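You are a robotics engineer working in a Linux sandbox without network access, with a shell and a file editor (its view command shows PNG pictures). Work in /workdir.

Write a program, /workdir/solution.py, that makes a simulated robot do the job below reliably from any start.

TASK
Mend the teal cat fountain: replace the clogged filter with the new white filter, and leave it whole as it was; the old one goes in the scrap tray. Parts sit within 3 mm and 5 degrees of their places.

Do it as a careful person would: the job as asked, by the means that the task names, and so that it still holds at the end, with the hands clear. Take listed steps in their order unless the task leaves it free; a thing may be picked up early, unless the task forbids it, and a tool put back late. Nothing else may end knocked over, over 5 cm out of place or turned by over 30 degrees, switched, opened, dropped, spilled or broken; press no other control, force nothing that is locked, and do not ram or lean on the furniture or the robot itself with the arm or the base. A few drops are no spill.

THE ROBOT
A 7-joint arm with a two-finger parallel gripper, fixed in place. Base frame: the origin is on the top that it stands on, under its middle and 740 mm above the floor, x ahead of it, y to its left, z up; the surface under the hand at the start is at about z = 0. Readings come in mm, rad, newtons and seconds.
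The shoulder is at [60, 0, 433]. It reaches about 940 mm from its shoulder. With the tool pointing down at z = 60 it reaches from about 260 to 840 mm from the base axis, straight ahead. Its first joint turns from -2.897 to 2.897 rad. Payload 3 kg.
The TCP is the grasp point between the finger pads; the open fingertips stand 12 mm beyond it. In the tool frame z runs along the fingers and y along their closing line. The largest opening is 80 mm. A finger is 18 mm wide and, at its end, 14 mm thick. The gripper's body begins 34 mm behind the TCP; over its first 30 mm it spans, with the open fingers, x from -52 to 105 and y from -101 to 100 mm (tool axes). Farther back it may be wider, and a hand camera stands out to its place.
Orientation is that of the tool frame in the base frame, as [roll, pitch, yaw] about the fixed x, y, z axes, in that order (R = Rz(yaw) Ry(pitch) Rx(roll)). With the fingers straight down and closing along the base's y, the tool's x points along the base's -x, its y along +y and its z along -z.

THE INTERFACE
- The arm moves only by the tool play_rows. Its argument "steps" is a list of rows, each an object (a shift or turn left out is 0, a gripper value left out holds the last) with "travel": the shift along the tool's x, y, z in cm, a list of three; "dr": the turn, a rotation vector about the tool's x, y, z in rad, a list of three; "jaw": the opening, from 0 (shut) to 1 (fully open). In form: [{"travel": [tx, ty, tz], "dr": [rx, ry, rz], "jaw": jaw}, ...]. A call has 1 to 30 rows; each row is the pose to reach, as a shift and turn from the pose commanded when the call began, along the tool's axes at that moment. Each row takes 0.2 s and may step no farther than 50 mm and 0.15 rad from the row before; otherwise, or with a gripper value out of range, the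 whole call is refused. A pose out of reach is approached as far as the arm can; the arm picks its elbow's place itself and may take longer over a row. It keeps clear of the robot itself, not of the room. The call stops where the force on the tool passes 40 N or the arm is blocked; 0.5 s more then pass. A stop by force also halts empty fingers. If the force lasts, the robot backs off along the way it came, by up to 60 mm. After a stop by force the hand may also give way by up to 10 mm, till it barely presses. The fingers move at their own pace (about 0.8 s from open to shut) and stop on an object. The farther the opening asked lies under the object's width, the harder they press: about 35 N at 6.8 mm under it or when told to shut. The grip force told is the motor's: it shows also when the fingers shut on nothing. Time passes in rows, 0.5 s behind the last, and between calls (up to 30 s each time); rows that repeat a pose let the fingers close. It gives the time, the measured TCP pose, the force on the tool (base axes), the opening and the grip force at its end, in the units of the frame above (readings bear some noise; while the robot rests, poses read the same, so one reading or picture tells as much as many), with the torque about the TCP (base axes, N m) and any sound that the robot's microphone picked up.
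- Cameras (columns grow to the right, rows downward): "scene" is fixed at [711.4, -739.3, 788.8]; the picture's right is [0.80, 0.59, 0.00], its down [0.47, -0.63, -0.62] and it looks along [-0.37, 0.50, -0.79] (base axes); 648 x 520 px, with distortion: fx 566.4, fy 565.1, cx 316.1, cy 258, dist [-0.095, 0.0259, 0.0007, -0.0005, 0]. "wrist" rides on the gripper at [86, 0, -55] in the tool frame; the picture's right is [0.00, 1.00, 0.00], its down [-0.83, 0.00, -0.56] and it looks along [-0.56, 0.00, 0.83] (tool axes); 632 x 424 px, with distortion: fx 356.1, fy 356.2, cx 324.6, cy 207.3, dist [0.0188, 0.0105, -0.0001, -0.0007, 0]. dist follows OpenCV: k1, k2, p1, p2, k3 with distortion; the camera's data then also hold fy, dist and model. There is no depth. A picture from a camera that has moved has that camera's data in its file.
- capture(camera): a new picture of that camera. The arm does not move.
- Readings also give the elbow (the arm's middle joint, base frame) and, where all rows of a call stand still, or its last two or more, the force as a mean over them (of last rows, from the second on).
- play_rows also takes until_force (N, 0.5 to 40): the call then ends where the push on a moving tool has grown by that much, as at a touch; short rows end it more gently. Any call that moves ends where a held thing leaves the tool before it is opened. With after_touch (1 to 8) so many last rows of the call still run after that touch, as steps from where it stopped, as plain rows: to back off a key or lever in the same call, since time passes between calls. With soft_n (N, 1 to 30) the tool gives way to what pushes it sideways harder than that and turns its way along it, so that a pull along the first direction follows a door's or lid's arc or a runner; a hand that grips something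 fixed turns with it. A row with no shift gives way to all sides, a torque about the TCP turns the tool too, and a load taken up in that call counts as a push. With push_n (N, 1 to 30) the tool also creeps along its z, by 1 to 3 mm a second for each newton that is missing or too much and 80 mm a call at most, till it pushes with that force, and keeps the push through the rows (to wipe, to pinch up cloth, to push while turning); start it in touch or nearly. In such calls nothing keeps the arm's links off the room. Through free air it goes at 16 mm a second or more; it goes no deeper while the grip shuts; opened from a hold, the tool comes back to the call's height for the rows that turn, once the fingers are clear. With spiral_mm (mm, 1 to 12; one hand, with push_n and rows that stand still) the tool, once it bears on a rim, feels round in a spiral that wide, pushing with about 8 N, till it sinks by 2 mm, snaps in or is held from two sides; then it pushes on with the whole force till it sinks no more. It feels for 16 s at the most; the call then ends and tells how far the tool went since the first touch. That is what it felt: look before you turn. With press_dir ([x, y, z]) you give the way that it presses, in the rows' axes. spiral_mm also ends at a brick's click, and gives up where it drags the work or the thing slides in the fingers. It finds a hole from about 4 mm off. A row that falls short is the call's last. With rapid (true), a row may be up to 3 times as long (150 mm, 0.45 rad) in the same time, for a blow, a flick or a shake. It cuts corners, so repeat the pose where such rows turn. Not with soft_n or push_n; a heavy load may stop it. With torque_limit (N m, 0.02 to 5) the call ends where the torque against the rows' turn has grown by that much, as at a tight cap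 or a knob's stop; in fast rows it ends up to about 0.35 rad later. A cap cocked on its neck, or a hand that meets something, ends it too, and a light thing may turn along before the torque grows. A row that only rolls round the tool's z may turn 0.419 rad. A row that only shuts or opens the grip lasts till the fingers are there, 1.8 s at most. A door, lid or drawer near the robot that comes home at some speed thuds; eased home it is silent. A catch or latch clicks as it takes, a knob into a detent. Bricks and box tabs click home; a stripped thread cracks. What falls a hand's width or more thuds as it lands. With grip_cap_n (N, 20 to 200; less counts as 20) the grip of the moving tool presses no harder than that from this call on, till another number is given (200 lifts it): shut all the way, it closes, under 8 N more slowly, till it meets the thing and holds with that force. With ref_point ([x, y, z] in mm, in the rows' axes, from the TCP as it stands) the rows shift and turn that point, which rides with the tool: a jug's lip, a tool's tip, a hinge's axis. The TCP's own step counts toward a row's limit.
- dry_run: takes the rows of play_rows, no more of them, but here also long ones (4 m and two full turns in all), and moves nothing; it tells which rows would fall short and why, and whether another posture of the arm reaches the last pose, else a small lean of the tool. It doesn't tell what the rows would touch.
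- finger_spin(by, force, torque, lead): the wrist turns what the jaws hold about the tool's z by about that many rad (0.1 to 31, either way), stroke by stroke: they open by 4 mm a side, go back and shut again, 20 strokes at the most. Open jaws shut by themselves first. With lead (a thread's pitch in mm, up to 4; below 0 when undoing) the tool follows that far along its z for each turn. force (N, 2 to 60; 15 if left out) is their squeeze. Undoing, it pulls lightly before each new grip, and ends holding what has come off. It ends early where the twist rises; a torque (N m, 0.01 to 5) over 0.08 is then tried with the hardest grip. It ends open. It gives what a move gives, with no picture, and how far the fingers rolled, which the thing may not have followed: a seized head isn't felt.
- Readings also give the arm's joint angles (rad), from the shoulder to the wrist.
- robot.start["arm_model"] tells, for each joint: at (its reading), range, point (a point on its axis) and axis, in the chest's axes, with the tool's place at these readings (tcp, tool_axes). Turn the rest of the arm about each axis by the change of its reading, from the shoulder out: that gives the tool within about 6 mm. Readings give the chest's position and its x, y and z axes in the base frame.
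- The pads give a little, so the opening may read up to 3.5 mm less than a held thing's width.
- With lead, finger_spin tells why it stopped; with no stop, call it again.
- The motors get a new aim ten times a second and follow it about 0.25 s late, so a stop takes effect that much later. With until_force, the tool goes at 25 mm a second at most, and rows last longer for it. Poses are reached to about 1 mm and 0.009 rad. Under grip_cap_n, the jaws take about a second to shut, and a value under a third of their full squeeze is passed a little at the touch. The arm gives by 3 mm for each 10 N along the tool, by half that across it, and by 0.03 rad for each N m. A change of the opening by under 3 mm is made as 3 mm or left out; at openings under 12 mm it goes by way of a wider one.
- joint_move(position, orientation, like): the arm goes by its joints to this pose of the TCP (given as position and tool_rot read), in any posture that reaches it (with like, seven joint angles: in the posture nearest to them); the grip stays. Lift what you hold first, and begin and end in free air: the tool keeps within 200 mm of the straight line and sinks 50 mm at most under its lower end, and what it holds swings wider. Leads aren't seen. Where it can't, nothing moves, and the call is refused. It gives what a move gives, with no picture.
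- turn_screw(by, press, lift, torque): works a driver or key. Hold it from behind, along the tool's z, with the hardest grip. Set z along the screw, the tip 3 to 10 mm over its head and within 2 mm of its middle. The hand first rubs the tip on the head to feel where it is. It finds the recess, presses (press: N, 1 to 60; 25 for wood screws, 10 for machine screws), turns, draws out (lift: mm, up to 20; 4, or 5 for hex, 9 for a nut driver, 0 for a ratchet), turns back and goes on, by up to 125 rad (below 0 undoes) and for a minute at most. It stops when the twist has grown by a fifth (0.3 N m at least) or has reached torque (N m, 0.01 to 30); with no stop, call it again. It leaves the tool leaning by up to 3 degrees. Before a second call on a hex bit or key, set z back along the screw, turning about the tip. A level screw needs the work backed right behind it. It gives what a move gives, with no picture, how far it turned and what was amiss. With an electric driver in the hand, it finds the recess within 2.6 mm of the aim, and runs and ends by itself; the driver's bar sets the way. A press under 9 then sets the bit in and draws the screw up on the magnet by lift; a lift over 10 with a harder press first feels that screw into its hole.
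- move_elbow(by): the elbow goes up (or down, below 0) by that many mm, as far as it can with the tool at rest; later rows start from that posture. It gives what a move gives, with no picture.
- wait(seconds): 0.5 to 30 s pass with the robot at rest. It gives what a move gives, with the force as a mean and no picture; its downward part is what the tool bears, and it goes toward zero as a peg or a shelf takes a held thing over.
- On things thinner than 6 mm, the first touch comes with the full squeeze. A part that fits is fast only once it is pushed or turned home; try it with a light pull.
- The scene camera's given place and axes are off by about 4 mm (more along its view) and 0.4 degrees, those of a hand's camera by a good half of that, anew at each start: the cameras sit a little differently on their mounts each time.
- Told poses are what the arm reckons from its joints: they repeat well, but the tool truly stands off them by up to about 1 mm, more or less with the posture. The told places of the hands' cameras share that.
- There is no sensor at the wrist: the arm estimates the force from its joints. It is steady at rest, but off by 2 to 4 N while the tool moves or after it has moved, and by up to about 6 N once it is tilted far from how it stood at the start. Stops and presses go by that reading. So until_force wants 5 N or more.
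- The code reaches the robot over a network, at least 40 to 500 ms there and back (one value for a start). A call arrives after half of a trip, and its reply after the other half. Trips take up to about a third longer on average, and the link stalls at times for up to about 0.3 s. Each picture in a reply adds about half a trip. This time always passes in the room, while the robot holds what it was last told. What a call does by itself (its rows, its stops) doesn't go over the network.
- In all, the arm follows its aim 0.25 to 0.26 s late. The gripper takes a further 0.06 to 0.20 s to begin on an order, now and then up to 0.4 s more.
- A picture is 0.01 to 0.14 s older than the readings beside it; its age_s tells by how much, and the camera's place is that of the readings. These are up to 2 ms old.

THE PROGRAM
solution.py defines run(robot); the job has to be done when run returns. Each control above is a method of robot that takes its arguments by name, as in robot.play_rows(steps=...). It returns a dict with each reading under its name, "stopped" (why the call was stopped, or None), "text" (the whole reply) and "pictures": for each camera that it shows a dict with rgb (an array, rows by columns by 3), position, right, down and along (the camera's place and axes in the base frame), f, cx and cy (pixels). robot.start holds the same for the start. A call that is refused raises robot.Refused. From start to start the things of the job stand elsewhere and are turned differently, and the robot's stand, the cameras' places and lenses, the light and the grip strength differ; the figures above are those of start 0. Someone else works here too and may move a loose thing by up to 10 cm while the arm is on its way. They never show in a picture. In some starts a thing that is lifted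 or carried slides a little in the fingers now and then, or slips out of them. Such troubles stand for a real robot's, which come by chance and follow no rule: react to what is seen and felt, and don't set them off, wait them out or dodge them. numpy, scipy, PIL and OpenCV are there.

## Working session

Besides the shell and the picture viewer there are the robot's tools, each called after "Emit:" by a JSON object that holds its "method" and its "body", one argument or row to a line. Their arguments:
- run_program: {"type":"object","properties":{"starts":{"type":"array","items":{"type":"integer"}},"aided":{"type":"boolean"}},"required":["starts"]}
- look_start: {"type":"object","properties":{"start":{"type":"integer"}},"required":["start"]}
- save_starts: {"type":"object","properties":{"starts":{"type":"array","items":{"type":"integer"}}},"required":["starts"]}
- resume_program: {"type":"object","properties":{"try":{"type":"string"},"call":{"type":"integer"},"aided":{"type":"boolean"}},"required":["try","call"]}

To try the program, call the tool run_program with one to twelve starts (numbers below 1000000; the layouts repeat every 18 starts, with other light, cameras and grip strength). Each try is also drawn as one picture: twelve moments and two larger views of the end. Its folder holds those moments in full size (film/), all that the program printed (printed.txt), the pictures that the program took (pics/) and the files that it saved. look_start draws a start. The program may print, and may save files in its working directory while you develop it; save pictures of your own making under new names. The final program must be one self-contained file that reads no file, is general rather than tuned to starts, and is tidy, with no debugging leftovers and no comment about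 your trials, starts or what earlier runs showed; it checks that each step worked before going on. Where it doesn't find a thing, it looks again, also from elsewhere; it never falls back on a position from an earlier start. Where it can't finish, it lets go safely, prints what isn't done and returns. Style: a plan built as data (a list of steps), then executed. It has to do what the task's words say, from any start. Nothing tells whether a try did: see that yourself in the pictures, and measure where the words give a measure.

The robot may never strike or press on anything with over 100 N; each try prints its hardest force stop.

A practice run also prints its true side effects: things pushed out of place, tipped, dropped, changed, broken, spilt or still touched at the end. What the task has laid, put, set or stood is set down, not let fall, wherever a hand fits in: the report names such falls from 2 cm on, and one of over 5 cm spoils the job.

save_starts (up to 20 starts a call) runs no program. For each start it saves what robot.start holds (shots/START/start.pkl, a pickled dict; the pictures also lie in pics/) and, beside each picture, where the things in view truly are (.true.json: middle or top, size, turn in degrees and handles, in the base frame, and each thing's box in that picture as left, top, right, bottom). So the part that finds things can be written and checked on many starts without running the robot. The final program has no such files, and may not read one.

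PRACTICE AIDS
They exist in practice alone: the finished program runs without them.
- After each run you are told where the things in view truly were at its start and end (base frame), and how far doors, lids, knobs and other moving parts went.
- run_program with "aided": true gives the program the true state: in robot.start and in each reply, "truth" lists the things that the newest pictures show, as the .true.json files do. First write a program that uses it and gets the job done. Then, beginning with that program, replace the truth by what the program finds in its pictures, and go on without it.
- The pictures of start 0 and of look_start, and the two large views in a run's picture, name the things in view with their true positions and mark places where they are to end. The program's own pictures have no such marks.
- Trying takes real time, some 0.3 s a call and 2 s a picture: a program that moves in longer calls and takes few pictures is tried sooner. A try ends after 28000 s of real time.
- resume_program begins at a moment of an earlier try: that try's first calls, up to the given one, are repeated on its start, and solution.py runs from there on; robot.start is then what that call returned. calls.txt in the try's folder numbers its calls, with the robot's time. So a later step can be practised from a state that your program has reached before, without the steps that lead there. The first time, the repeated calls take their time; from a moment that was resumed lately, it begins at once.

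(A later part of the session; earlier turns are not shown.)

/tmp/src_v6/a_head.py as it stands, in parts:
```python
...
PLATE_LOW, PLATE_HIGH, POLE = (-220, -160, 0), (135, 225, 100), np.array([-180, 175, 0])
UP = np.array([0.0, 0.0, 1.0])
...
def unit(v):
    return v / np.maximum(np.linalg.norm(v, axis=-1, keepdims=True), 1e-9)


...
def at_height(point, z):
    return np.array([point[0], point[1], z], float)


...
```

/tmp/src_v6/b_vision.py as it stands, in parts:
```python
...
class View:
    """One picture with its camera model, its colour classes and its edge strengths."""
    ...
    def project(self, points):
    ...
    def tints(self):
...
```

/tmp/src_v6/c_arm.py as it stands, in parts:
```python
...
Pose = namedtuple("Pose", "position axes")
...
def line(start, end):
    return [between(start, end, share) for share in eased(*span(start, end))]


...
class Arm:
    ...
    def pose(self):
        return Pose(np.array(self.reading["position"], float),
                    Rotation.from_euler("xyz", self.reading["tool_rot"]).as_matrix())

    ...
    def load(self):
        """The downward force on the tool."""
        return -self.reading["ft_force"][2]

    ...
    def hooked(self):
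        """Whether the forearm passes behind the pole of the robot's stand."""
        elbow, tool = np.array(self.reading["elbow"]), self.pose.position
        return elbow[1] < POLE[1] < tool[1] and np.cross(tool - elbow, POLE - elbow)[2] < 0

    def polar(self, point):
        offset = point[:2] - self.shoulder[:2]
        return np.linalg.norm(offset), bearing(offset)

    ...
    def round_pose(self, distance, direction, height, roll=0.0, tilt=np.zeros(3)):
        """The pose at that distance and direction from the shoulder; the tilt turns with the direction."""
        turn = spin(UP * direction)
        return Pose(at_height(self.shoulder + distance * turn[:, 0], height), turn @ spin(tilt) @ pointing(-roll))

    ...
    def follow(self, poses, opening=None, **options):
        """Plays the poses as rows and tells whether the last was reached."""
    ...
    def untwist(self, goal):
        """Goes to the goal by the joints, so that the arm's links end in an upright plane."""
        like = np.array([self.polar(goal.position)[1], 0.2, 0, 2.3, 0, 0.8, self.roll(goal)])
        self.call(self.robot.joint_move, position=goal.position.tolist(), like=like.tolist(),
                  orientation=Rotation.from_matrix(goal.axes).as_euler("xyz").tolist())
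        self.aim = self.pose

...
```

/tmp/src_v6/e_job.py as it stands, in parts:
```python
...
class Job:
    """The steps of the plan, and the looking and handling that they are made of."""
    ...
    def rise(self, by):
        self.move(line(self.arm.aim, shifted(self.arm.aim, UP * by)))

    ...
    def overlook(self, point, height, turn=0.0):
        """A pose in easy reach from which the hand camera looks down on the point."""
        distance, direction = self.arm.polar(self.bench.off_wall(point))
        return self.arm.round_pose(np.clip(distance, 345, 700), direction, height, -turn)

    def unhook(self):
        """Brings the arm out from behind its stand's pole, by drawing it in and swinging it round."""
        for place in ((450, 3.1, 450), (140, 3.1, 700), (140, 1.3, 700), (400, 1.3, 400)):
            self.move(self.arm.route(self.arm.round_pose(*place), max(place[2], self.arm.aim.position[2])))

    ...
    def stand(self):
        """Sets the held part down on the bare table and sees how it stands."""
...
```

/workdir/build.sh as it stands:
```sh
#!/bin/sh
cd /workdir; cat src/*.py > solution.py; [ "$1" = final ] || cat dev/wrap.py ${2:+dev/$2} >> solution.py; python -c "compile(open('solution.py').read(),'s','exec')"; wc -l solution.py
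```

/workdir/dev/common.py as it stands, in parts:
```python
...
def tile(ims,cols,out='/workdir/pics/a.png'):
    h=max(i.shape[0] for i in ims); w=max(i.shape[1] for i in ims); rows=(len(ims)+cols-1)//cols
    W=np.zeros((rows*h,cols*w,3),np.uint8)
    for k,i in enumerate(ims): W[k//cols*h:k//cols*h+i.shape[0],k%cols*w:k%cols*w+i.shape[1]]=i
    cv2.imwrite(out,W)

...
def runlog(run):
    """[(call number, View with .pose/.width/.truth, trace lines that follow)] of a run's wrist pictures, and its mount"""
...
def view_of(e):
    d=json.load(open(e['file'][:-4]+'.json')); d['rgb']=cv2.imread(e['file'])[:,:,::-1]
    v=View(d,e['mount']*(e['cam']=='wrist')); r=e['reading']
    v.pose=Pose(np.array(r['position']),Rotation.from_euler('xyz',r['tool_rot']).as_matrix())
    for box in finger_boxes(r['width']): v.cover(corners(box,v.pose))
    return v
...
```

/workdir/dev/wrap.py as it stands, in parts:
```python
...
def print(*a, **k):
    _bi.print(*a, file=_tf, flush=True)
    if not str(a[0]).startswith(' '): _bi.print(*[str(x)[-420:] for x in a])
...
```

```bash
cd /workdir && export PYTHONPATH=$PYTHONPATH:dev && python - <<'EOF'
from common import *
L=[e for e in runlog('057_start121') if e['n'] in (95,101)]
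ims=[]
for e in L:
    v=view_of(e); im=v.rgb[:,:,::-1].copy(); ims.append(im); m=im.copy(); m[v.tints['red']]=(0,255,0); m[v.covered>0]//=2; ims.append(m); print(e['file'])
tile(ims,2)
EOF
```

```text
/workdir/runs/057_start121/pics/117_wrist.png
/workdir/runs/057_start121/pics/124_wrist.png
```

View /workdir/pics/a.png

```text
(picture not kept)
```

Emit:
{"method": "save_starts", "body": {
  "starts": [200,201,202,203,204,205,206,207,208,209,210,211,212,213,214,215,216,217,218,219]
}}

```text
shots/200: start.pkl, pics/000_scene.true.json, pics/000_wrist.true.json
shots/201: start.pkl, pics/000_scene.true.json, pics/000_wrist.true.json
shots/202: start.pkl, pics/000_scene.true.json, pics/000_wrist.true.json
shots/203: start.pkl, pics/000_scene.true.json, pics/000_wrist.true.json
shots/204: start.pkl, pics/000_scene.true.json, pics/000_wrist.true.json
shots/205: start.pkl, pics/000_scene.true.json, pics/000_wrist.true.json
shots/206: start.pkl, pics/000_scene.true.json, pics/000_wrist.true.json
shots/207: start.pkl, pics/000_scene.true.json, pics/000_wrist.true.json
shots/208: start.pkl, pics/000_scene.true.json, pics/000_wrist.true.json
shots/209: start.pkl, pics/000_scene.true.json, pics/000_wrist.true.json
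shots/210: start.pkl, pics/000_scene.true.json, pics/000_wrist.true.json
shots/211: start.pkl, pics/000_scene.true.json, pics/000_wrist.true.json
shots/212: start.pkl, pics/000_scene.true.json, pics/000_wrist.true.json
shots/213: start.pkl, pics/000_scene.true.json, pics/000_wrist.true.json
shots/214: start.pkl, pics/000_scene.true.json, pics/000_wrist.true.json
shots/215: start.pkl, pics/000_scene.true.json, pics/000_wrist.true.json
shots/216: start.pkl, pics/000_scene.true.json, pics/000_wrist.true.json
shots/217: start.pkl, pics/000_scene.true.json, pics/000_wrist.true.json
shots/218: start.pkl, pics/000_scene.true.json, pics/000_wrist.true.json
shots/219: start.pkl, pics/000_scene.true.json, pics/000_wrist.true.json
```

Emit:
{"method": "save_starts", "body": {
  "starts": [220,221,222,223,224,225,226,227,228,229,230,231,232,233,234,235,236,237,238,239]
}}

```text
shots/220: start.pkl, pics/000_scene.true.json, pics/000_wrist.true.json
shots/221: start.pkl, pics/000_scene.true.json, pics/000_wrist.true.json
shots/222: start.pkl, pics/000_scene.true.json, pics/000_wrist.true.json
shots/223: start.pkl, pics/000_scene.true.json, pics/000_wrist.true.json
shots/224: start.pkl, pics/000_scene.true.json, pics/000_wrist.true.json
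shots/225: start.pkl, pics/000_scene.true.json, pics/000_wrist.true.json
shots/226: start.pkl, pics/000_scene.true.json, pics/000_wrist.true.json
shots/227: start.pkl, pics/000_scene.true.json, pics/000_wrist.true.json
shots/228: start.pkl, pics/000_scene.true.json, pics/000_wrist.true.json
shots/229: start.pkl, pics/000_scene.true.json, pics/000_wrist.true.json
shots/230: start.pkl, pics/000_scene.true.json, pics/000_wrist.true.json
shots/231: start.pkl, pics/000_scene.true.json, pics/000_wrist.true.json
shots/232: start.pkl, pics/000_scene.true.json, pics/000_wrist.true.json
shots/233: start.pkl, pics/000_scene.true.json, pics/000_wrist.true.json
shots/234: start.pkl, pics/000_scene.true.json, pics/000_wrist.true.json
shots/235: start.pkl, pics/000_scene.true.json, pics/000_wrist.true.json
shots/236: start.pkl, pics/000_scene.true.json, pics/000_wrist.true.json
shots/237: start.pkl, pics/000_scene.true.json, pics/000_wrist.true.json
shots/238: start.pkl, pics/000_scene.true.json, pics/000_wrist.true.json
shots/239: start.pkl, pics/000_scene.true.json, pics/000_wrist.true.json
```

Emit:
{"method": "save_starts", "body": {
  "starts": [240,241,242,243,244,245,246,247,248,249,250,251,252,253,254,255,256,257,258,259]
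}}

```text
shots/240: start.pkl, pics/000_scene.true.json, pics/000_wrist.true.json
shots/241: start.pkl, pics/000_scene.true.json, pics/000_wrist.true.json
shots/242: start.pkl, pics/000_scene.true.json, pics/000_wrist.true.json
shots/243: start.pkl, pics/000_scene.true.json, pics/000_wrist.true.json
shots/244: start.pkl, pics/000_scene.true.json, pics/000_wrist.true.json
shots/245: start.pkl, pics/000_scene.true.json, pics/000_wrist.true.json
shots/246: start.pkl, pics/000_scene.true.json, pics/000_wrist.true.json
shots/247: start.pkl, pics/000_scene.true.json, pics/000_wrist.true.json
shots/248: start.pkl, pics/000_scene.true.json, pics/000_wrist.true.json
shots/249: start.pkl, pics/000_scene.true.json, pics/000_wrist.true.json
shots/250: start.pkl, pics/000_scene.true.json, pics/000_wrist.true.json
shots/251: start.pkl, pics/000_scene.true.json, pics/000_wrist.true.json
shots/252: start.pkl, pics/000_scene.true.json, pics/000_wrist.true.json
shots/253: start.pkl, pics/000_scene.true.json, pics/000_wrist.true.json
shots/254: start.pkl, pics/000_scene.true.json, pics/000_wrist.true.json
shots/255: start.pkl, pics/000_scene.true.json, pics/000_wrist.true.json
shots/256: start.pkl, pics/000_scene.true.json, pics/000_wrist.true.json
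shots/257: start.pkl, pics/000_scene.true.json, pics/000_wrist.true.json
shots/258: start.pkl, pics/000_scene.true.json, pics/000_wrist.true.json
shots/259: start.pkl, pics/000_scene.true.json, pics/000_wrist.true.json
```

Emit:
{"method": "save_starts", "body": {
  "starts": [260,261,262,263,264,265,266,267,268,269,270,271,272,273,274,275,276,277,278,279]
}}

```text
shots/260: start.pkl, pics/000_scene.true.json, pics/000_wrist.true.json
shots/261: start.pkl, pics/000_scene.true.json, pics/000_wrist.true.json
shots/262: start.pkl, pics/000_scene.true.json, pics/000_wrist.true.json
shots/263: start.pkl, pics/000_scene.true.json, pics/000_wrist.true.json
shots/264: start.pkl, pics/000_scene.true.json, pics/000_wrist.true.json
shots/265: start.pkl, pics/000_scene.true.json, pics/000_wrist.true.json
shots/266: start.pkl, pics/000_scene.true.json, pics/000_wrist.true.json
shots/267: start.pkl, pics/000_scene.true.json, pics/000_wrist.true.json
shots/268: start.pkl, pics/000_scene.true.json, pics/000_wrist.true.json
shots/269: start.pkl, pics/000_scene.true.json, pics/000_wrist.true.json
shots/270: start.pkl, pics/000_scene.true.json, pics/000_wrist.true.json
shots/271: start.pkl, pics/000_scene.true.json, pics/000_wrist.true.json
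shots/272: start.pkl, pics/000_scene.true.json, pics/000_wrist.true.json
shots/273: start.pkl, pics/000_scene.true.json, pics/000_wrist.true.json
shots/274: start.pkl, pics/000_scene.true.json, pics/000_wrist.true.json
shots/275: start.pkl, pics/000_scene.true.json, pics/000_wrist.true.json
shots/276: start.pkl, pics/000_scene.true.json, pics/000_wrist.true.json
shots/277: start.pkl, pics/000_scene.true.json, pics/000_wrist.true.json
shots/278: start.pkl, pics/000_scene.true.json, pics/000_wrist.true.json
shots/279: start.pkl, pics/000_scene.true.json, pics/000_wrist.true.json
```

Emit:
{"method": "save_starts", "body": {
  "starts": [280,281,282,283,284,285,286,287,288,289,290,291,292,293,294,295,296,297,298,299]
}}

```text
shots/280: start.pkl, pics/000_scene.true.json, pics/000_wrist.true.json
shots/281: start.pkl, pics/000_scene.true.json, pics/000_wrist.true.json
shots/282: start.pkl, pics/000_scene.true.json, pics/000_wrist.true.json
shots/283: start.pkl, pics/000_scene.true.json, pics/000_wrist.true.json
shots/284: start.pkl, pics/000_scene.true.json, pics/000_wrist.true.json
shots/285: start.pkl, pics/000_scene.true.json, pics/000_wrist.true.json
shots/286: start.pkl, pics/000_scene.true.json, pics/000_wrist.true.json
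shots/287: start.pkl, pics/000_scene.true.json, pics/000_wrist.true.json
shots/288: start.pkl, pics/000_scene.true.json, pics/000_wrist.true.json
shots/289: start.pkl, pics/000_scene.true.json, pics/000_wrist.true.json
shots/290: start.pkl, pics/000_scene.true.json, pics/000_wrist.true.json
shots/291: start.pkl, pics/000_scene.true.json, pics/000_wrist.true.json
shots/292: start.pkl, pics/000_scene.true.json, pics/000_wrist.true.json
shots/293: start.pkl, pics/000_scene.true.json, pics/000_wrist.true.json
shots/294: start.pkl, pics/000_scene.true.json, pics/000_wrist.true.json
shots/295: start.pkl, pics/000_scene.true.json, pics/000_wrist.true.json
shots/296: start.pkl, pics/000_scene.true.json, pics/000_wrist.true.json
shots/297: start.pkl, pics/000_scene.true.json, pics/000_wrist.true.json
shots/298: start.pkl, pics/000_scene.true.json, pics/000_wrist.true.json
shots/299: start.pkl, pics/000_scene.true.json, pics/000_wrist.true.json
```

Emit:
{"method": "save_starts", "body": {
  "starts": [300,301,302,303,304,305,306,307,308,309,310,311,312,313,314,315,316,317,318,319]
}}

```text
shots/300: start.pkl, pics/000_scene.true.json, pics/000_wrist.true.json
shots/301: start.pkl, pics/000_scene.true.json, pics/000_wrist.true.json
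shots/302: start.pkl, pics/000_scene.true.json, pics/000_wrist.true.json
shots/303: start.pkl, pics/000_scene.true.json, pics/000_wrist.true.json
shots/304: start.pkl, pics/000_scene.true.json, pics/000_wrist.true.json
shots/305: start.pkl, pics/000_scene.true.json, pics/000_wrist.true.json
shots/306: start.pkl, pics/000_scene.true.json, pics/000_wrist.true.json
shots/307: start.pkl, pics/000_scene.true.json, pics/000_wrist.true.json
shots/308: start.pkl, pics/000_scene.true.json, pics/000_wrist.true.json
shots/309: start.pkl, pics/000_scene.true.json, pics/000_wrist.true.json
shots/310: start.pkl, pics/000_scene.true.json, pics/000_wrist.true.json
shots/311: start.pkl, pics/000_scene.true.json, pics/000_wrist.true.json
shots/312: start.pkl, pics/000_scene.true.json, pics/000_wrist.true.json
shots/313: start.pkl, pics/000_scene.true.json, pics/000_wrist.true.json
shots/314: start.pkl, pics/000_scene.true.json, pics/000_wrist.true.json
shots/315: start.pkl, pics/000_scene.true.json, pics/000_wrist.true.json
shots/316: start.pkl, pics/000_scene.true.json, pics/000_wrist.true.json
shots/317: start.pkl, pics/000_scene.true.json, pics/000_wrist.true.json
shots/318: start.pkl, pics/000_scene.true.json, pics/000_wrist.true.json
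shots/319: start.pkl, pics/000_scene.true.json, pics/000_wrist.true.json
```

Emit:
{"method": "save_starts", "body": {
  "starts": [320,321,322,323,324,325,326,327,328,329,330,331,332,333,334,335,336,337,338,339]
}}

```text
shots/320: start.pkl, pics/000_scene.true.json, pics/000_wrist.true.json
shots/321: start.pkl, pics/000_scene.true.json, pics/000_wrist.true.json
shots/322: start.pkl, pics/000_scene.true.json, pics/000_wrist.true.json
shots/323: start.pkl, pics/000_scene.true.json, pics/000_wrist.true.json
shots/324: start.pkl, pics/000_scene.true.json, pics/000_wrist.true.json
shots/325: start.pkl, pics/000_scene.true.json, pics/000_wrist.true.json
shots/326: start.pkl, pics/000_scene.true.json, pics/000_wrist.true.json
shots/327: start.pkl, pics/000_scene.true.json, pics/000_wrist.true.json
shots/328: start.pkl, pics/000_scene.true.json, pics/000_wrist.true.json
shots/329: start.pkl, pics/000_scene.true.json, pics/000_wrist.true.json
shots/330: start.pkl, pics/000_scene.true.json, pics/000_wrist.true.json
shots/331: start.pkl, pics/000_scene.true.json, pics/000_wrist.true.json
shots/332: start.pkl, pics/000_scene.true.json, pics/000_wrist.true.json
shots/333: start.pkl, pics/000_scene.true.json, pics/000_wrist.true.json
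shots/334: start.pkl, pics/000_scene.true.json, pics/000_wrist.true.json
shots/335: start.pkl, pics/000_scene.true.json, pics/000_wrist.true.json
shots/336: start.pkl, pics/000_scene.true.json, pics/000_wrist.true.json
shots/337: start.pkl, pics/000_scene.true.json, pics/000_wrist.true.json
shots/338: start.pkl, pics/000_scene.true.json, pics/000_wrist.true.json
shots/339: start.pkl, pics/000_scene.true.json, pics/000_wrist.true.json
```

Emit:
{"method": "save_starts", "body": {
  "starts": [340,341,342,343,344,345,346,347,348,349,350,351,352,353,354,355,356,357,358,359]
}}

```text
shots/340: start.pkl, pics/000_scene.true.json, pics/000_wrist.true.json
shots/341: start.pkl, pics/000_scene.true.json, pics/000_wrist.true.json
shots/342: start.pkl, pics/000_scene.true.json, pics/000_wrist.true.json
shots/343: start.pkl, pics/000_scene.true.json, pics/000_wrist.true.json
shots/344: start.pkl, pics/000_scene.true.json, pics/000_wrist.true.json
shots/345: start.pkl, pics/000_scene.true.json, pics/000_wrist.true.json
shots/346: start.pkl, pics/000_scene.true.json, pics/000_wrist.true.json
shots/347: start.pkl, pics/000_scene.true.json, pics/000_wrist.true.json
shots/348: start.pkl, pics/000_scene.true.json, pics/000_wrist.true.json
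shots/349: start.pkl, pics/000_scene.true.json, pics/000_wrist.true.json
shots/350: start.pkl, pics/000_scene.true.json, pics/000_wrist.true.json
shots/351: start.pkl, pics/000_scene.true.json, pics/000_wrist.true.json
shots/352: start.pkl, pics/000_scene.true.json, pics/000_wrist.true.json
shots/353: start.pkl, pics/000_scene.true.json, pics/000_wrist.true.json
shots/354: start.pkl, pics/000_scene.true.json, pics/000_wrist.true.json
shots/355: start.pkl, pics/000_scene.true.json, pics/000_wrist.true.json
shots/356: start.pkl, pics/000_scene.true.json, pics/000_wrist.true.json
shots/357: start.pkl, pics/000_scene.true.json, pics/000_wrist.true.json
shots/358: start.pkl, pics/000_scene.true.json, pics/000_wrist.true.json
shots/359: start.pkl, pics/000_scene.true.json, pics/000_wrist.true.json
```

```bash
cd /workdir && cat > dev/post.py <<'EOF'
import pickle,glob,numpy as np
np.set_printoptions(precision=1,suppress=True,linewidth=200)
seen={}
for f in sorted(glob.glob('shots/*/start.pkl')):
    s=pickle.load(open(f,'rb')); s.pop('pictures'); seen[int(f.split('/')[1])]=s
for f in sorted(glob.glob('runs/*/log.pkl')):
    n=int(f.split('start')[-1].split('/')[0])
    try:
        l=pickle.load(open(f,'rb'))
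        if l[0][2]['time']==0: seen.setdefault(n,l[0][2])
    except Exception as e: pass
print(len(seen))
P=np.array([s['position'] for s in seen.values()]); print(P.min(0),P.max(0), np.hypot(*P[:,:2].T).min())
for n,s in sorted(seen.items()):
    q=np.array(s['joint angles'])
    if abs(q[2])>0.7 or abs(q[4])>0.5 or abs(q[0])>2.1: print(n,n%18,np.array(s['position']),q,s['elbow'],s['tool_rot'])
EOF
python dev/post.py; nproc
```

```text
249
[-251.9 -488.5  249.4] [554.5 558.5 357.5] 335.552320808544
10 10 [  3.8 558.5 257.4] [ 2.1  0.3 -0.5  2.2  0.2  0.7  1.5] [0.2, 163.9, 709.1] [3.141, 0.0, 3.142]
25 7 [-251.9  499.6  350.5] [ 0.2 -0.9  1.6  1.9  1.   1.3  1.5] [-208.0, 27.0, 618.0] [-3.141, 0.0, -3.141]
31 13 [-54.6 406.8 320.2] [ 1.1 -0.3  0.8  2.6  0.3  0.8  1.6] [-8.2, -0.1, 752.1] [3.141, 0.0, -3.141]
46 10 [-45.3 457.1 337.7] [ 1.1 -0.1  0.7  2.5  0.1  0.8  1.7] [21.0, 41.9, 753.9] [-3.141, 0.002, 3.142]
49 13 [ -3.6 459.3 340.1] [ 0.9 -0.2  0.8  2.5  0.2  0.8  1.6] [16.0, 38.1, 753.9] [-3.141, 0.0, 3.142]
51 15 [-165.2  456.4  259.2] [ 2.2  0.2 -0.2  2.4  0.1  0.6  2. ] [-8.0, 112.8, 732.0] [3.141, 0.0, -3.141]
129 3 [-83.7 325.5 299.4] [ 0.9 -0.9  1.2  2.8  1.   1.1  1.3] [-146.1, -120.1, 655.9] [3.141, 0.0, 3.141]
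201 3 [-94.4 322.  276. ] [ 0.8 -0.8  1.3  2.8  1.   1.   1.3] [-146.0, -112.0, 659.9] [-3.141, 0.0, -3.141]
205 7 [-81.  533.7 273.3] [ 2.2  0.3 -0.4  2.2  0.2  0.7  1.7] [-9.9, 141.1, 719.2] [3.141, 0.0, 3.141]
226 10 [-55.7 406.3 313.9] [ 1.1 -0.2  0.7  2.6  0.3  0.7  1.7] [2.1, 7.3, 753.9] [-3.14, -0.002, 3.138]
243 9 [ 428.  -228.7  351.9] [ 0.2 -0.3 -0.8  2.5 -0.3  0.9 -0.3] [29.0, -67.0, 750.8] [-3.142, 0.0, -3.138]
244 10 [-54.9 459.2 253.5] [ 2.2  0.1 -0.4  2.5  0.1  0.6  1.8] [21.9, 104.0, 740.1] [-3.141, 0.0, 3.137]
250 16 [-91.6 425.8 320.4] [ 1.1 -0.2  0.9  2.5  0.2  0.7  1.8] [4.0, 27.9, 754.2] [3.141, 0.0, -3.141]
256 4 [-41.3 428.5 315. ] [ 1.  -0.2  0.8  2.6  0.2  0.7  1.7] [7.0, 25.9, 753.9] [3.14, 0.0, 3.134]
267 15 [-161.8  524.5  350.6] [ 2.2  0.2 -0.2  2.1  0.   0.9  1.9] [-0.9, 115.0, 732.9] [-3.142, 0.0, -3.141]
268 16 [-20.1 387.5 330.5] [ 1.1 -0.4  0.7  2.7  0.4  0.8  1.5] [-22.1, -31.9, 748.0] [-3.141, 0.0, 3.142]
282 12 [ 442.5 -198.7  325.3] [ 0.3 -0.3 -0.8  2.6 -0.3  0.8 -0.3] [51.1, -68.2, 752.1] [-3.14, 0.0, -3.14]
310 4 [-83.5 468.8 353.6] [ 1.  -0.1  0.9  2.4  0.1  0.8  1.8] [16.0, 50.0, 753.2] [-3.142, 0.0, 3.14]
333 9 [ 456.  -164.8  306. ] [ 0.4 -0.2 -0.8  2.6 -0.2  0.7 -0.2] [71.9, -60.0, 754.0] [-3.141, 0.0, 3.142]
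349 7 [-12.5 459.5 339.7] [ 0.9 -0.2  0.8  2.5  0.2  0.8  1.6] [11.8, 39.1, 754.1] [-3.141, 0.0, 3.142]
352 10 [-64.7 439.5 315.1] [ 1.1 -0.1  0.8  2.5  0.1  0.7  1.7] [17.0, 43.0, 754.1] [-3.141, 0.0, 3.14]
355 13 [ 12.3 410.1 337.5] [ 1.  -0.3  0.7  2.6  0.3  0.8  1.5] [-11.1, -11.2, 751.9] [-3.142, 0.0, 3.142]
2
```

```bash
cd /workdir && cat > dev/x9.py <<'EOF'

def _run(robot):
    job = Job(robot); arm = job.arm
    job.rise(max(320 - arm.aim.position[2], 0))
    print('hooked', arm.hooked, 'twisted', arm.twisted, robot.start['elbow'])
    d, b = arm.polar(arm.aim.position)
    for dist, db, h in ((d, 0, 340), (d, 0, 450), (450, 0, 340), (450, -0.3, 400), (500, -0.6, 400), (d, -0.6, 500)):
        try:
            arm.untwist(arm.round_pose(dist, b + db, h)); print('OK', dist, db, h, arm.reading['joint angles'], arm.reading['stopped']); break
        except Trouble as t:
            print('NO', round(dist), db, h, t)
    if arm.twisted:
        for by in (100, 100):
            try:
                r = robot.move_elbow(by=by); print('elbow', r['elbow'], r['joint angles'], r['stopped'])
            except robot.Refused as t: print('NO elbow', t)
EOF
./build.sh dev x9.py
```

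```text
1674 solution.py
```

Emit:
{"method": "run_program", "body": {
  "starts": [129,201,25],
  "aided": true
}}

```text
start 129: the program ran to its end; ended at 6 s after 9 calls; force stops 0; side effects: none; picture: runs/066_start129/film.png
truly, at the start (base frame, mm): cat fountain basin middle [143.0, 520.0, 32.0], turned -81.0 degrees; white filter middle [163.0, 297.0, 16.0], turned 177.0 degrees; drinking dish middle [143.0, 520.0, 85.0], turned -81.0 degrees; pump cover middle [143.0, 520.0, 27.0], turned -81.0 degrees; fountain spout middle [143.0, 520.0, 109.0], turned -81.0 degrees; scrap top [361.0, 256.0, 4.0], turned -60.0 degrees
truly, at the end (base frame, mm): cat fountain basin middle [143.0, 520.0, 32.0], turned -81.0 degrees; white filter middle [163.0, 297.0, 16.0], turned 177.0 degrees; drinking dish middle [143.0, 520.0, 85.0], turned -81.0 degrees; pump cover middle [143.0, 520.0, 27.0], turned -81.0 degrees; fountain spout middle [143.0, 520.0, 109.0], turned -81.0 degrees; scrap top [361.0, 256.0, 4.0], turned -60.0 degrees
hooked False twisted True [-146.1, -120.1, 655.9]
NO 356 0 340 a move was refused (it found no way there; nothing moved)
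NO 356 0 450 a move was refused (it found no way there; nothing moved)
NO 450 0 340 a move was refused (it found no way there; nothing moved)
NO 450 -0.3 400 a move was refused (it found no way there; nothing moved)
NO 500 -0.6 400 a move was refused (it found no way there; nothing moved)
NO 356 -0.6 500 a move was refused (it found no way there; nothing moved)
elbow [-143.9, -129.9, 652.9] [0.887, -0.911, 1.159, 2.744, 0.939, 1.114, 1.293] None
elbow [-143.9, -129.9, 652.9] [0.887, -0.911, 1.159, 2.744, 0.939, 1.114, 1.293] None

start 201: the program ran to its end; ended at 4 s after 9 calls; force stops 0; side effects: none; picture: runs/066_start201/film.png
truly, at the start (base frame, mm): cat fountain basin middle [143.0, 520.0, 32.0], turned -81.0 degrees; white filter middle [163.0, 297.0, 16.0], turned 177.0 degrees; drinking dish middle [143.0, 520.0, 85.0], turned -81.0 degrees; pump cover middle [143.0, 520.0, 27.0], turned -81.0 degrees; fountain spout middle [143.0, 520.0, 109.0], turned -81.0 degrees; scrap top [361.0, 256.0, 4.0], turned -60.0 degrees
truly, at the end (base frame, mm): cat fountain basin middle [143.0, 520.0, 32.0], turned -81.0 degrees; white filter middle [163.0, 297.0, 16.0], turned 177.0 degrees; drinking dish middle [143.0, 520.0, 85.0], turned -81.0 degrees; pump cover middle [143.0, 520.0, 27.0], turned -81.0 degrees; fountain spout middle [143.0, 520.0, 109.0], turned -81.0 degrees; scrap top [361.0, 256.0, 4.0], turned -60.0 degrees
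hooked False twisted True [-146.0, -112.0, 659.9]
NO 357 0 340 a move was refused (it found no way there; nothing moved)
NO 357 0 450 a move was refused (it found no way there; nothing moved)
NO 450 0 340 a move was refused (it found no way there; nothing moved)
NO 450 -0.3 400 a move was refused (it found no way there; nothing moved)
NO 500 -0.6 400 a move was refused (it found no way there; nothing moved)
NO 357 -0.6 500 a move was refused (it found no way there; nothing moved)
elbow [-153.0, -138.0, 638.1] [0.88, -0.965, 1.187, 2.731, 0.983, 1.161, 1.295] None
elbow [-153.0, -138.0, 638.1] [0.88, -0.965, 1.187, 2.731, 0.983, 1.161, 1.295] None

start 25: the program ran to its end; ended at 4 s after 9 calls; force stops 0; side effects: none; picture: runs/066_start25/film.png
truly, at the start (base frame, mm): cat fountain basin middle [204.0, 650.0, 32.0], turned -132.0 degrees; white filter middle [258.0, 168.0, 16.0], turned -96.0 degrees; drinking dish middle [204.0, 650.0, 85.0], turned -132.0 degrees; pump cover middle [204.0, 650.0, 27.0], turned -132.0 degrees; fountain spout middle [204.0, 650.0, 109.0], turned -132.0 degrees; scrap top [234.0, 422.0, 4.0], turned -162.0 degrees
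truly, at the end (base frame, mm): cat fountain basin middle [204.0, 650.0, 32.0], turned -132.0 degrees; white filter middle [258.0, 168.0, 16.0], turned -96.0 degrees; drinking dish middle [204.0, 650.0, 85.0], turned -132.0 degrees; pump cover middle [204.0, 650.0, 27.0], turned -132.0 degrees; fountain spout middle [204.0, 650.0, 109.0], turned -132.0 degrees; scrap top [234.0, 422.0, 4.0], turned -162.0 degrees
hooked True twisted True [-208.0, 27.0, 618.0]
NO 589 0 340 a move was refused (it found no way there; nothing moved)
NO 589 0 450 a move was refused (it found no way there; nothing moved)
NO 450 0 340 a move was refused (it found no way there; nothing moved)
NO 450 -0.3 400 a move was refused (it found no way there; nothing moved)
NO 500 -0.6 400 a move was refused (it found no way there; nothing moved)
NO 589 -0.6 500 a move was refused (it found no way there; nothing moved)
elbow [-201.1, 28.9, 626.9] [0.208, -0.887, 1.667, 1.946, 0.941, 1.265, 1.536] None
elbow [-201.1, 28.9, 626.9] [0.208, -0.887, 1.667, 1.946, 0.941, 1.265, 1.536] None
```

```bash
cd /workdir && cat > dev/x9.py <<'EOF'

def _run(robot):
    job = Job(robot); arm = job.arm
    job.rise(max(320 - arm.aim.position[2], 0))
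    axes = arm.aim.axes
    for k in range(6):
        d, b = arm.polar(arm.aim.position)
        goal = Pose(arm.round_pose(d + (450 - d) * 0.5, b - 0.3, 340).position, axes)
        ok = arm.follow(line(arm.aim, goal))
        print('at', round(b - 0.3, 2), ok, arm.reading['joint angles'], arm.reading['elbow'])
        try:
            arm.untwist(job.overlook(arm.aim.position, 340)); print('OK', arm.reading['joint angles'], arm.reading['stopped']); break
        except Trouble as t:
            print('NO', t)
EOF
./build.sh dev x9.py
```

```text
1672 solution.py
```

Emit:
{"method": "run_program", "body": {
  "starts": [129,201],
  "aided": true
}}

```text
start 129: the program ran to its end; ended at 11 s after 13 calls; force stops 0; side effects: none; picture: runs/067_start129/film.png
truly, at the start (base frame, mm): cat fountain basin middle [143.0, 520.0, 32.0], turned -81.0 degrees; white filter middle [163.0, 297.0, 16.0], turned 177.0 degrees; drinking dish middle [143.0, 520.0, 85.0], turned -81.0 degrees; pump cover middle [143.0, 520.0, 27.0], turned -81.0 degrees; fountain spout middle [143.0, 520.0, 109.0], turned -81.0 degrees; scrap top [361.0, 256.0, 4.0], turned -60.0 degrees
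truly, at the end (base frame, mm): cat fountain basin middle [143.0, 520.0, 32.0], turned -81.0 degrees; white filter middle [163.0, 297.0, 16.0], turned 177.0 degrees; drinking dish middle [143.0, 520.0, 85.0], turned -81.0 degrees; pump cover middle [143.0, 520.0, 27.0], turned -81.0 degrees; fountain spout middle [143.0, 520.0, 109.0], turned -81.0 degrees; scrap top [361.0, 256.0, 4.0], turned -60.0 degrees
at 1.69 False [0.478, -1.395, 1.267, 2.641, 1.222, 1.56, 0.955] [-249.0, -71.2, 512.9]
NO a move was refused (it found no way there; nothing moved)
at 1.54 False [0.48, -1.396, 1.267, 2.641, 1.223, 1.56, 0.956] [-249.0, -71.9, 512.1]
NO a move was refused (it found no way there; nothing moved)
at 1.54 False [0.48, -1.396, 1.267, 2.641, 1.223, 1.56, 0.956] [-249.0, -71.9, 512.1]
NO a move was refused (it found no way there; nothing moved)
at 1.54 False [0.48, -1.396, 1.267, 2.641, 1.223, 1.56, 0.956] [-249.0, -71.9, 512.1]
NO a move was refused (it found no way there; nothing moved)
at 1.54 False [0.48, -1.396, 1.267, 2.641, 1.223, 1.56, 0.956] [-249.0, -71.9, 512.1]
NO a move was refused (it found no way there; nothing moved)
at 1.54 False [0.48, -1.396, 1.267, 2.641, 1.223, 1.56, 0.956] [-249.0, -71.9, 512.1]
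NO a move was refused (it found no way there; nothing moved)

start 201: the program ran to its end; ended at 8 s after 13 calls; force stops 0; side effects: none; picture: runs/067_start201/film.png
truly, at the start (base frame, mm): cat fountain basin middle [143.0, 520.0, 32.0], turned -81.0 degrees; white filter middle [163.0, 297.0, 16.0], turned 177.0 degrees; drinking dish middle [143.0, 520.0, 85.0], turned -81.0 degrees; pump cover middle [143.0, 520.0, 27.0], turned -81.0 degrees; fountain spout middle [143.0, 520.0, 109.0], turned -81.0 degrees; scrap top [361.0, 256.0, 4.0], turned -60.0 degrees
truly, at the end (base frame, mm): cat fountain basin middle [143.0, 520.0, 32.0], turned -81.0 degrees; white filter middle [163.0, 297.0, 16.0], turned 177.0 degrees; drinking dish middle [143.0, 520.0, 85.0], turned -81.0 degrees; pump cover middle [143.0, 520.0, 27.0], turned -81.0 degrees; fountain spout middle [143.0, 520.0, 109.0], turned -81.0 degrees; scrap top [361.0, 256.0, 4.0], turned -60.0 degrees
at 1.72 False [0.473, -1.353, 1.271, 2.621, 1.204, 1.529, 0.967] [-246.1, -67.9, 525.1]
NO a move was refused (it found no way there; nothing moved)
at 1.54 False [0.476, -1.354, 1.271, 2.623, 1.206, 1.529, 0.97] [-246.0, -68.8, 524.8]
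NO a move was refused (it found no way there; nothing moved)
at 1.54 False [0.476, -1.354, 1.271, 2.623, 1.206, 1.529, 0.97] [-246.0, -68.8, 524.8]
NO a move was refused (it found no way there; nothing moved)
at 1.54 False [0.476, -1.354, 1.271, 2.623, 1.206, 1.529, 0.97] [-246.0, -68.8, 524.8]
NO a move was refused (it found no way there; nothing moved)
at 1.54 False [0.476, -1.354, 1.271, 2.623, 1.206, 1.529, 0.97] [-246.0, -68.8, 524.8]
NO a move was refused (it found no way there; nothing moved)
at 1.54 False [0.476, -1.354, 1.271, 2.623, 1.206, 1.529, 0.97] [-246.0, -68.8, 524.8]
NO a move was refused (it found no way there; nothing moved)
```

```bash
cd /workdir && cat > dev/fk.py <<'EOF'
import pickle,numpy as np
from scipy.spatial.transform import Rotation as R
np.set_printoptions(precision=2,suppress=True,linewidth=200)
def model(n):
    s=pickle.load(open(f'/workdir/shots/{n}/start.pkl','rb')); return s,s['arm_model']
def fk(s,q):
    m=s['arm_model']; P=np.array(m['point'],float); A=np.array(m['axis'],float); t=np.array(m['tcp'],float); T=np.array(m['tool_axes'],float)
    for i in range(7):
        r=R.from_rotvec(A[i]*(q[i]-m['at'][i])).as_matrix(); p=P[i].copy()
        P[i+1:]=(P[i+1:]-p)@r.T+p; A[i+1:]=A[i+1:]@r.T; t=(t-p)@r.T+p; T=T@r.T
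    c=np.array(s['chest position']); C=np.array(s['chest axes'])
    return c+P@C, A@C, c+t@C, T@C
if __name__=='__main__':
    s,m=model(201); print(m['range'])
    for q in (s['joint angles'],[0.473, -1.353, 1.271, 2.621, 1.204, 1.529, 0.967]):
        P,A,t,T=fk(s,q); print(P.round(),t)
    s,m=model(25); print(fk(s,s['joint angles'])[0].round())
EOF
python dev/fk.py
```

```text
[[-2.86234, 2.86234], [-1.72788, 1.72788], [-2.86234, 2.86234], [0.10472, 3.03687], [-2.86234, 2.86234], [-0.57596, 3.12414], [-3.64774, 2.07694]]
[[  60.   -0.  433.]
 [  60.   -0.  433.]
 [ -96. -175.  645.]
 [-147. -112.  660.]
 [-119.  238.  483.]
 [-119.  238.  483.]
 [ -95.  322.  376.]] [-94.54 322.14 276.18]
[[  60.   -0.  433.]
 [  60.   -0.  433.]
 [-215. -141.  501.]
 [-246.  -68.  525.]
 [ -91.  293.  538.]
 [ -91.  293.  538.]
 [ -42.  365.  431.]] [-41.7  364.79 330.65]
[[  60.   -0.  433.]
 [  60.   -0.  433.]
 [-187.  -53.  622.]
 [-208.   27.  617.]
 [-257.  412.  557.]
 [-257.  412.  557.]
 [-252.  499.  450.]]
```

Emit:
{"method": "look_start", "body": {
  "start": 201
}}

```text
time: 0.0
position: [-94.4, 322.0, 276.0]
tool_rot: [-3.141, 0.0, -3.141]
ft_force: [0.0, 0.0, 0.0]
ft_torque: [0.0, 0.0, 0.0]
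width: 80.0
grip_force: 0.1
joint angles: [0.843, -0.838, 1.316, 2.761, 1.038, 0.986, 1.288]
elbow: [-146.0, -112.0, 659.9]
chest position: [-0.0, -0.1, 433.2]
chest axes: [[1.0, 0.0, 0.0], [0.0, 1.0, 0.0], [0.0, 0.0, 1.0]]
pictures: runs/068_start201/pics/000_scene.png, runs/068_start201/pics/000_wrist.png
```

```bash
cd /workdir && export PYTHONPATH=$PYTHONPATH:dev && python - <<'EOF'
from common import *
ims=[]
for n in (201,3,25,7):
    s=pickle.load(open(f'shots/{n}/start.pkl','rb')); v=View(s['pictures']['scene']); im=v.rgb[:,:,::-1].copy()
    for z in range(0,900,25):
        u=v.project(POLE+UP*z); cv2.circle(im,tuple(int(x) for x in u),2,(0,0,255),-1)
    cv2.putText(im,str(n),(4,14),0,0.5,(0,255,255),1); ims.append(im); print(n,v.origin)
tile(ims,2)
EOF
```

```text
201 [ -14.2 1116.4  698.8]
3 [-117.  1464.4  782.9]
25 [-357.3 1310.2  973.5]
7 [-279.7 1108.1 1061.6]
```

View /workdir/pics/a.png

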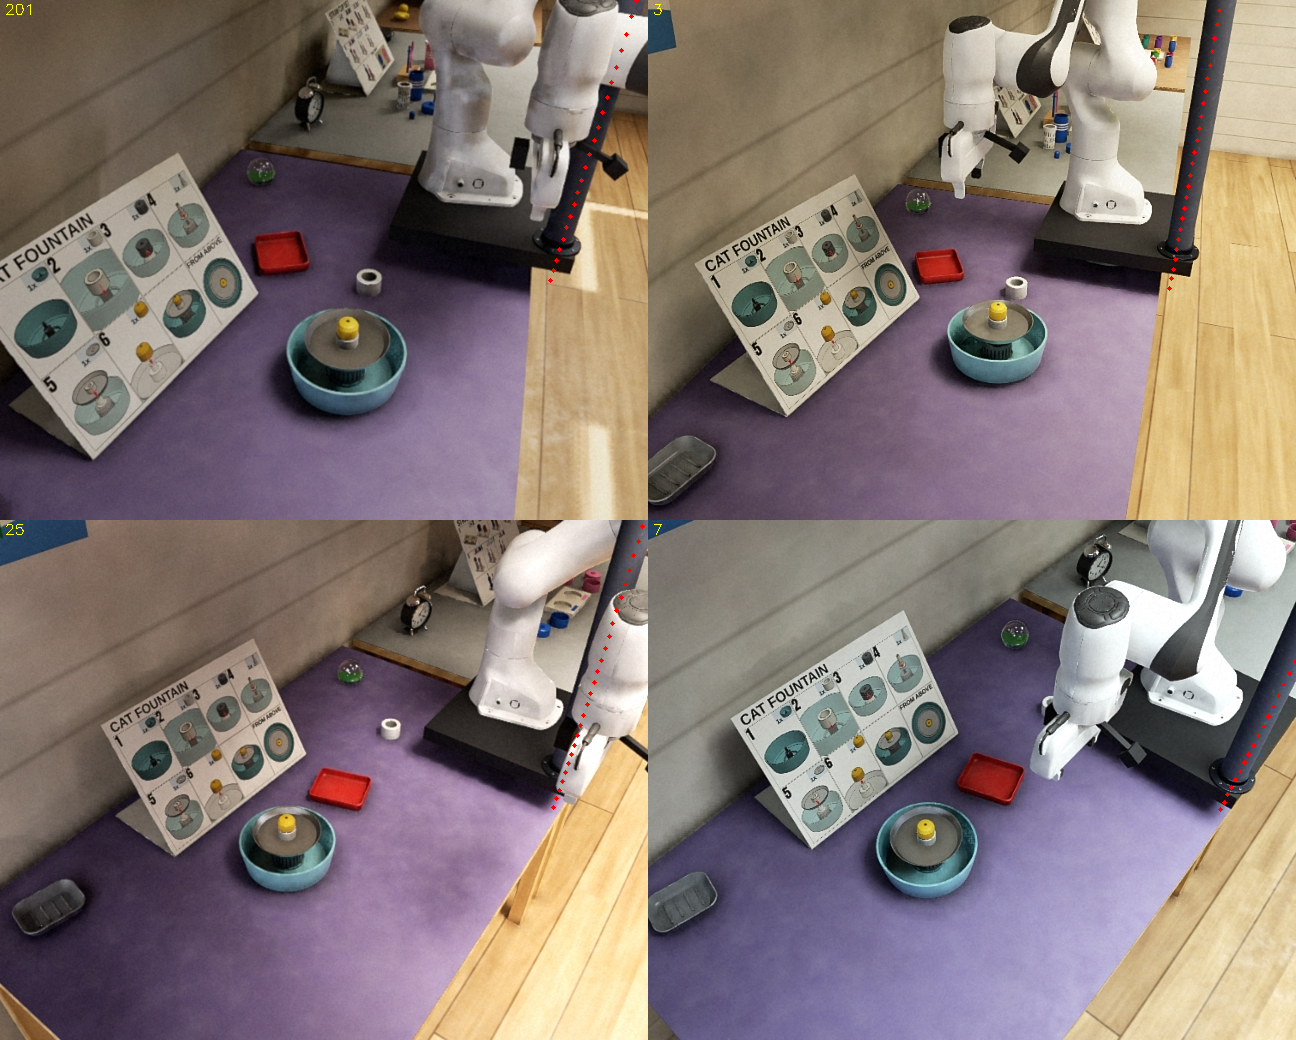

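```bash
cd /workdir && python - <<'EOF'
import re
p='src/c_arm.py'; s=open(p).read()
s=s.replace('''        """Whether the forearm passes behind the pole of the robot's stand."""
        elbow, tool = np.array(self.reading["elbow"]), self.pose.position
        return elbow[1] < POLE[1] < tool[1] and np.cross(tool - elbow, POLE - elbow)[2] < 0
''','''        """Whether the forearm, which bulges to the side, passes behind the pole of the robot's stand."""
        elbow, tool = at_height(self.reading["elbow"], 0), at_height(self.pose.position, 0)
        return self.twisted and elbow[1] < POLE[1] < tool[1] and np.cross(unit(tool - elbow), POLE - elbow)[2] < 100
''')
open(p,'w').write(s)
p='src/e_job.py'; s=open(p).read()
s=s.replace('''        for place in ((450, 3.1, 450), (140, 3.1, 700), (140, 1.3, 700), (400, 1.3, 400)):
''','''        outward = (580, self.arm.polar(self.arm.aim.position)[1], 380)
        for place in (outward, (550, 2.7, 450), (450, 3.1, 450), (140, 3.1, 700), (140, 1.3, 700), (400, 1.3, 400)):
''')
open(p,'w').write(s)
EOF
cat > dev/x9.py <<'EOF'
PLAN = PLAN[:3]
EOF
./build.sh dev x9.py
```

```text
1660 solution.py
```

Emit:
{"method": "run_program", "body": {
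  "starts": [129,201,25],
  "aided": true
}}

```text
start 129: the program ran to its end; ended at 60 s after 17 calls; force stops 0; side effects: none; picture: runs/069_start129/film.png
truly, at the start (base frame, mm): cat fountain basin middle [143.0, 520.0, 32.0], turned -81.0 degrees; white filter middle [163.0, 297.0, 16.0], turned 177.0 degrees; drinking dish middle [143.0, 520.0, 85.0], turned -81.0 degrees; pump cover middle [143.0, 520.0, 27.0], turned -81.0 degrees; fountain spout middle [143.0, 520.0, 109.0], turned -81.0 degrees; scrap top [361.0, 256.0, 4.0], turned -60.0 degrees
truly, at the end (base frame, mm): cat fountain basin middle [143.0, 520.0, 32.0], turned -81.0 degrees; white filter middle [163.0, 297.0, 16.0], turned 177.0 degrees; drinking dish middle [143.0, 520.0, 85.0], turned -81.0 degrees; pump cover middle [143.0, 520.0, 27.0], turned -81.0 degrees; fountain spout middle [143.0, 520.0, 109.0], turned -81.0 degrees; leaflet middle [490.0, 572.0, 133.0], turned -101.0 degrees; scrap tray middle [361.0, 256.0, 11.0], turned -60.0 degrees
The fountain is whole with the white filter in it; the clogged one is in the scrap tray.

start 201: the program ran to its end; ended at 56 s after 17 calls; force stops 0; side effects: none; picture: runs/069_start201/film.png
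truly, at the start (base frame, mm): cat fountain basin middle [143.0, 520.0, 32.0], turned -81.0 degrees; white filter middle [163.0, 297.0, 16.0], turned 177.0 degrees; drinking dish middle [143.0, 520.0, 85.0], turned -81.0 degrees; pump cover middle [143.0, 520.0, 27.0], turned -81.0 degrees; fountain spout middle [143.0, 520.0, 109.0], turned -81.0 degrees; scrap top [361.0, 256.0, 4.0], turned -60.0 degrees
truly, at the end (base frame, mm): cat fountain basin middle [143.0, 520.0, 32.0], turned -81.0 degrees; white filter middle [163.0, 297.0, 16.0], turned 177.0 degrees; drinking dish middle [143.0, 520.0, 85.0], turned -81.0 degrees; pump cover middle [143.0, 520.0, 27.0], turned -81.0 degrees; fountain spout middle [143.0, 520.0, 109.0], turned -81.0 degrees; scrap top [361.0, 256.0, 4.0], turned -60.0 degrees; leaflet middle [490.0, 572.0, 133.0], turned -101.0 degrees; scrap tray middle [361.0, 256.0, 11.0], turned -60.0 degrees
The fountain is whole with the white filter in it; the clogged one is in the scrap tray.

start 25: the program ran to its end; ended at 56 s after 18 calls; force stops 0; side effects: none; picture: runs/069_start25/film.png
truly, at the start (base frame, mm): cat fountain basin middle [204.0, 650.0, 32.0], turned -132.0 degrees; white filter middle [258.0, 168.0, 16.0], turned -96.0 degrees; drinking dish middle [204.0, 650.0, 85.0], turned -132.0 degrees; pump cover middle [204.0, 650.0, 27.0], turned -132.0 degrees; fountain spout middle [204.0, 650.0, 109.0], turned -132.0 degrees; scrap top [234.0, 422.0, 4.0], turned -162.0 degrees
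truly, at the end (base frame, mm): cat fountain basin middle [204.0, 650.0, 32.0], turned -132.0 degrees; white filter middle [258.0, 168.0, 16.0], turned -96.0 degrees; drinking dish middle [204.0, 650.0, 85.0], turned -132.0 degrees; pump cover middle [204.0, 650.0, 27.0], turned -132.0 degrees; fountain spout middle [204.0, 650.0, 109.0], turned -132.0 degrees; scrap top [234.0, 422.0, 4.0], turned -162.0 degrees; scrap tray middle [234.0, 422.0, 11.0], turned -162.0 degrees; leaflet middle [481.0, 567.0, 133.0], turned -92.0 degrees
The fountain is whole with the white filter in it; the clogged one is in the scrap tray.
```

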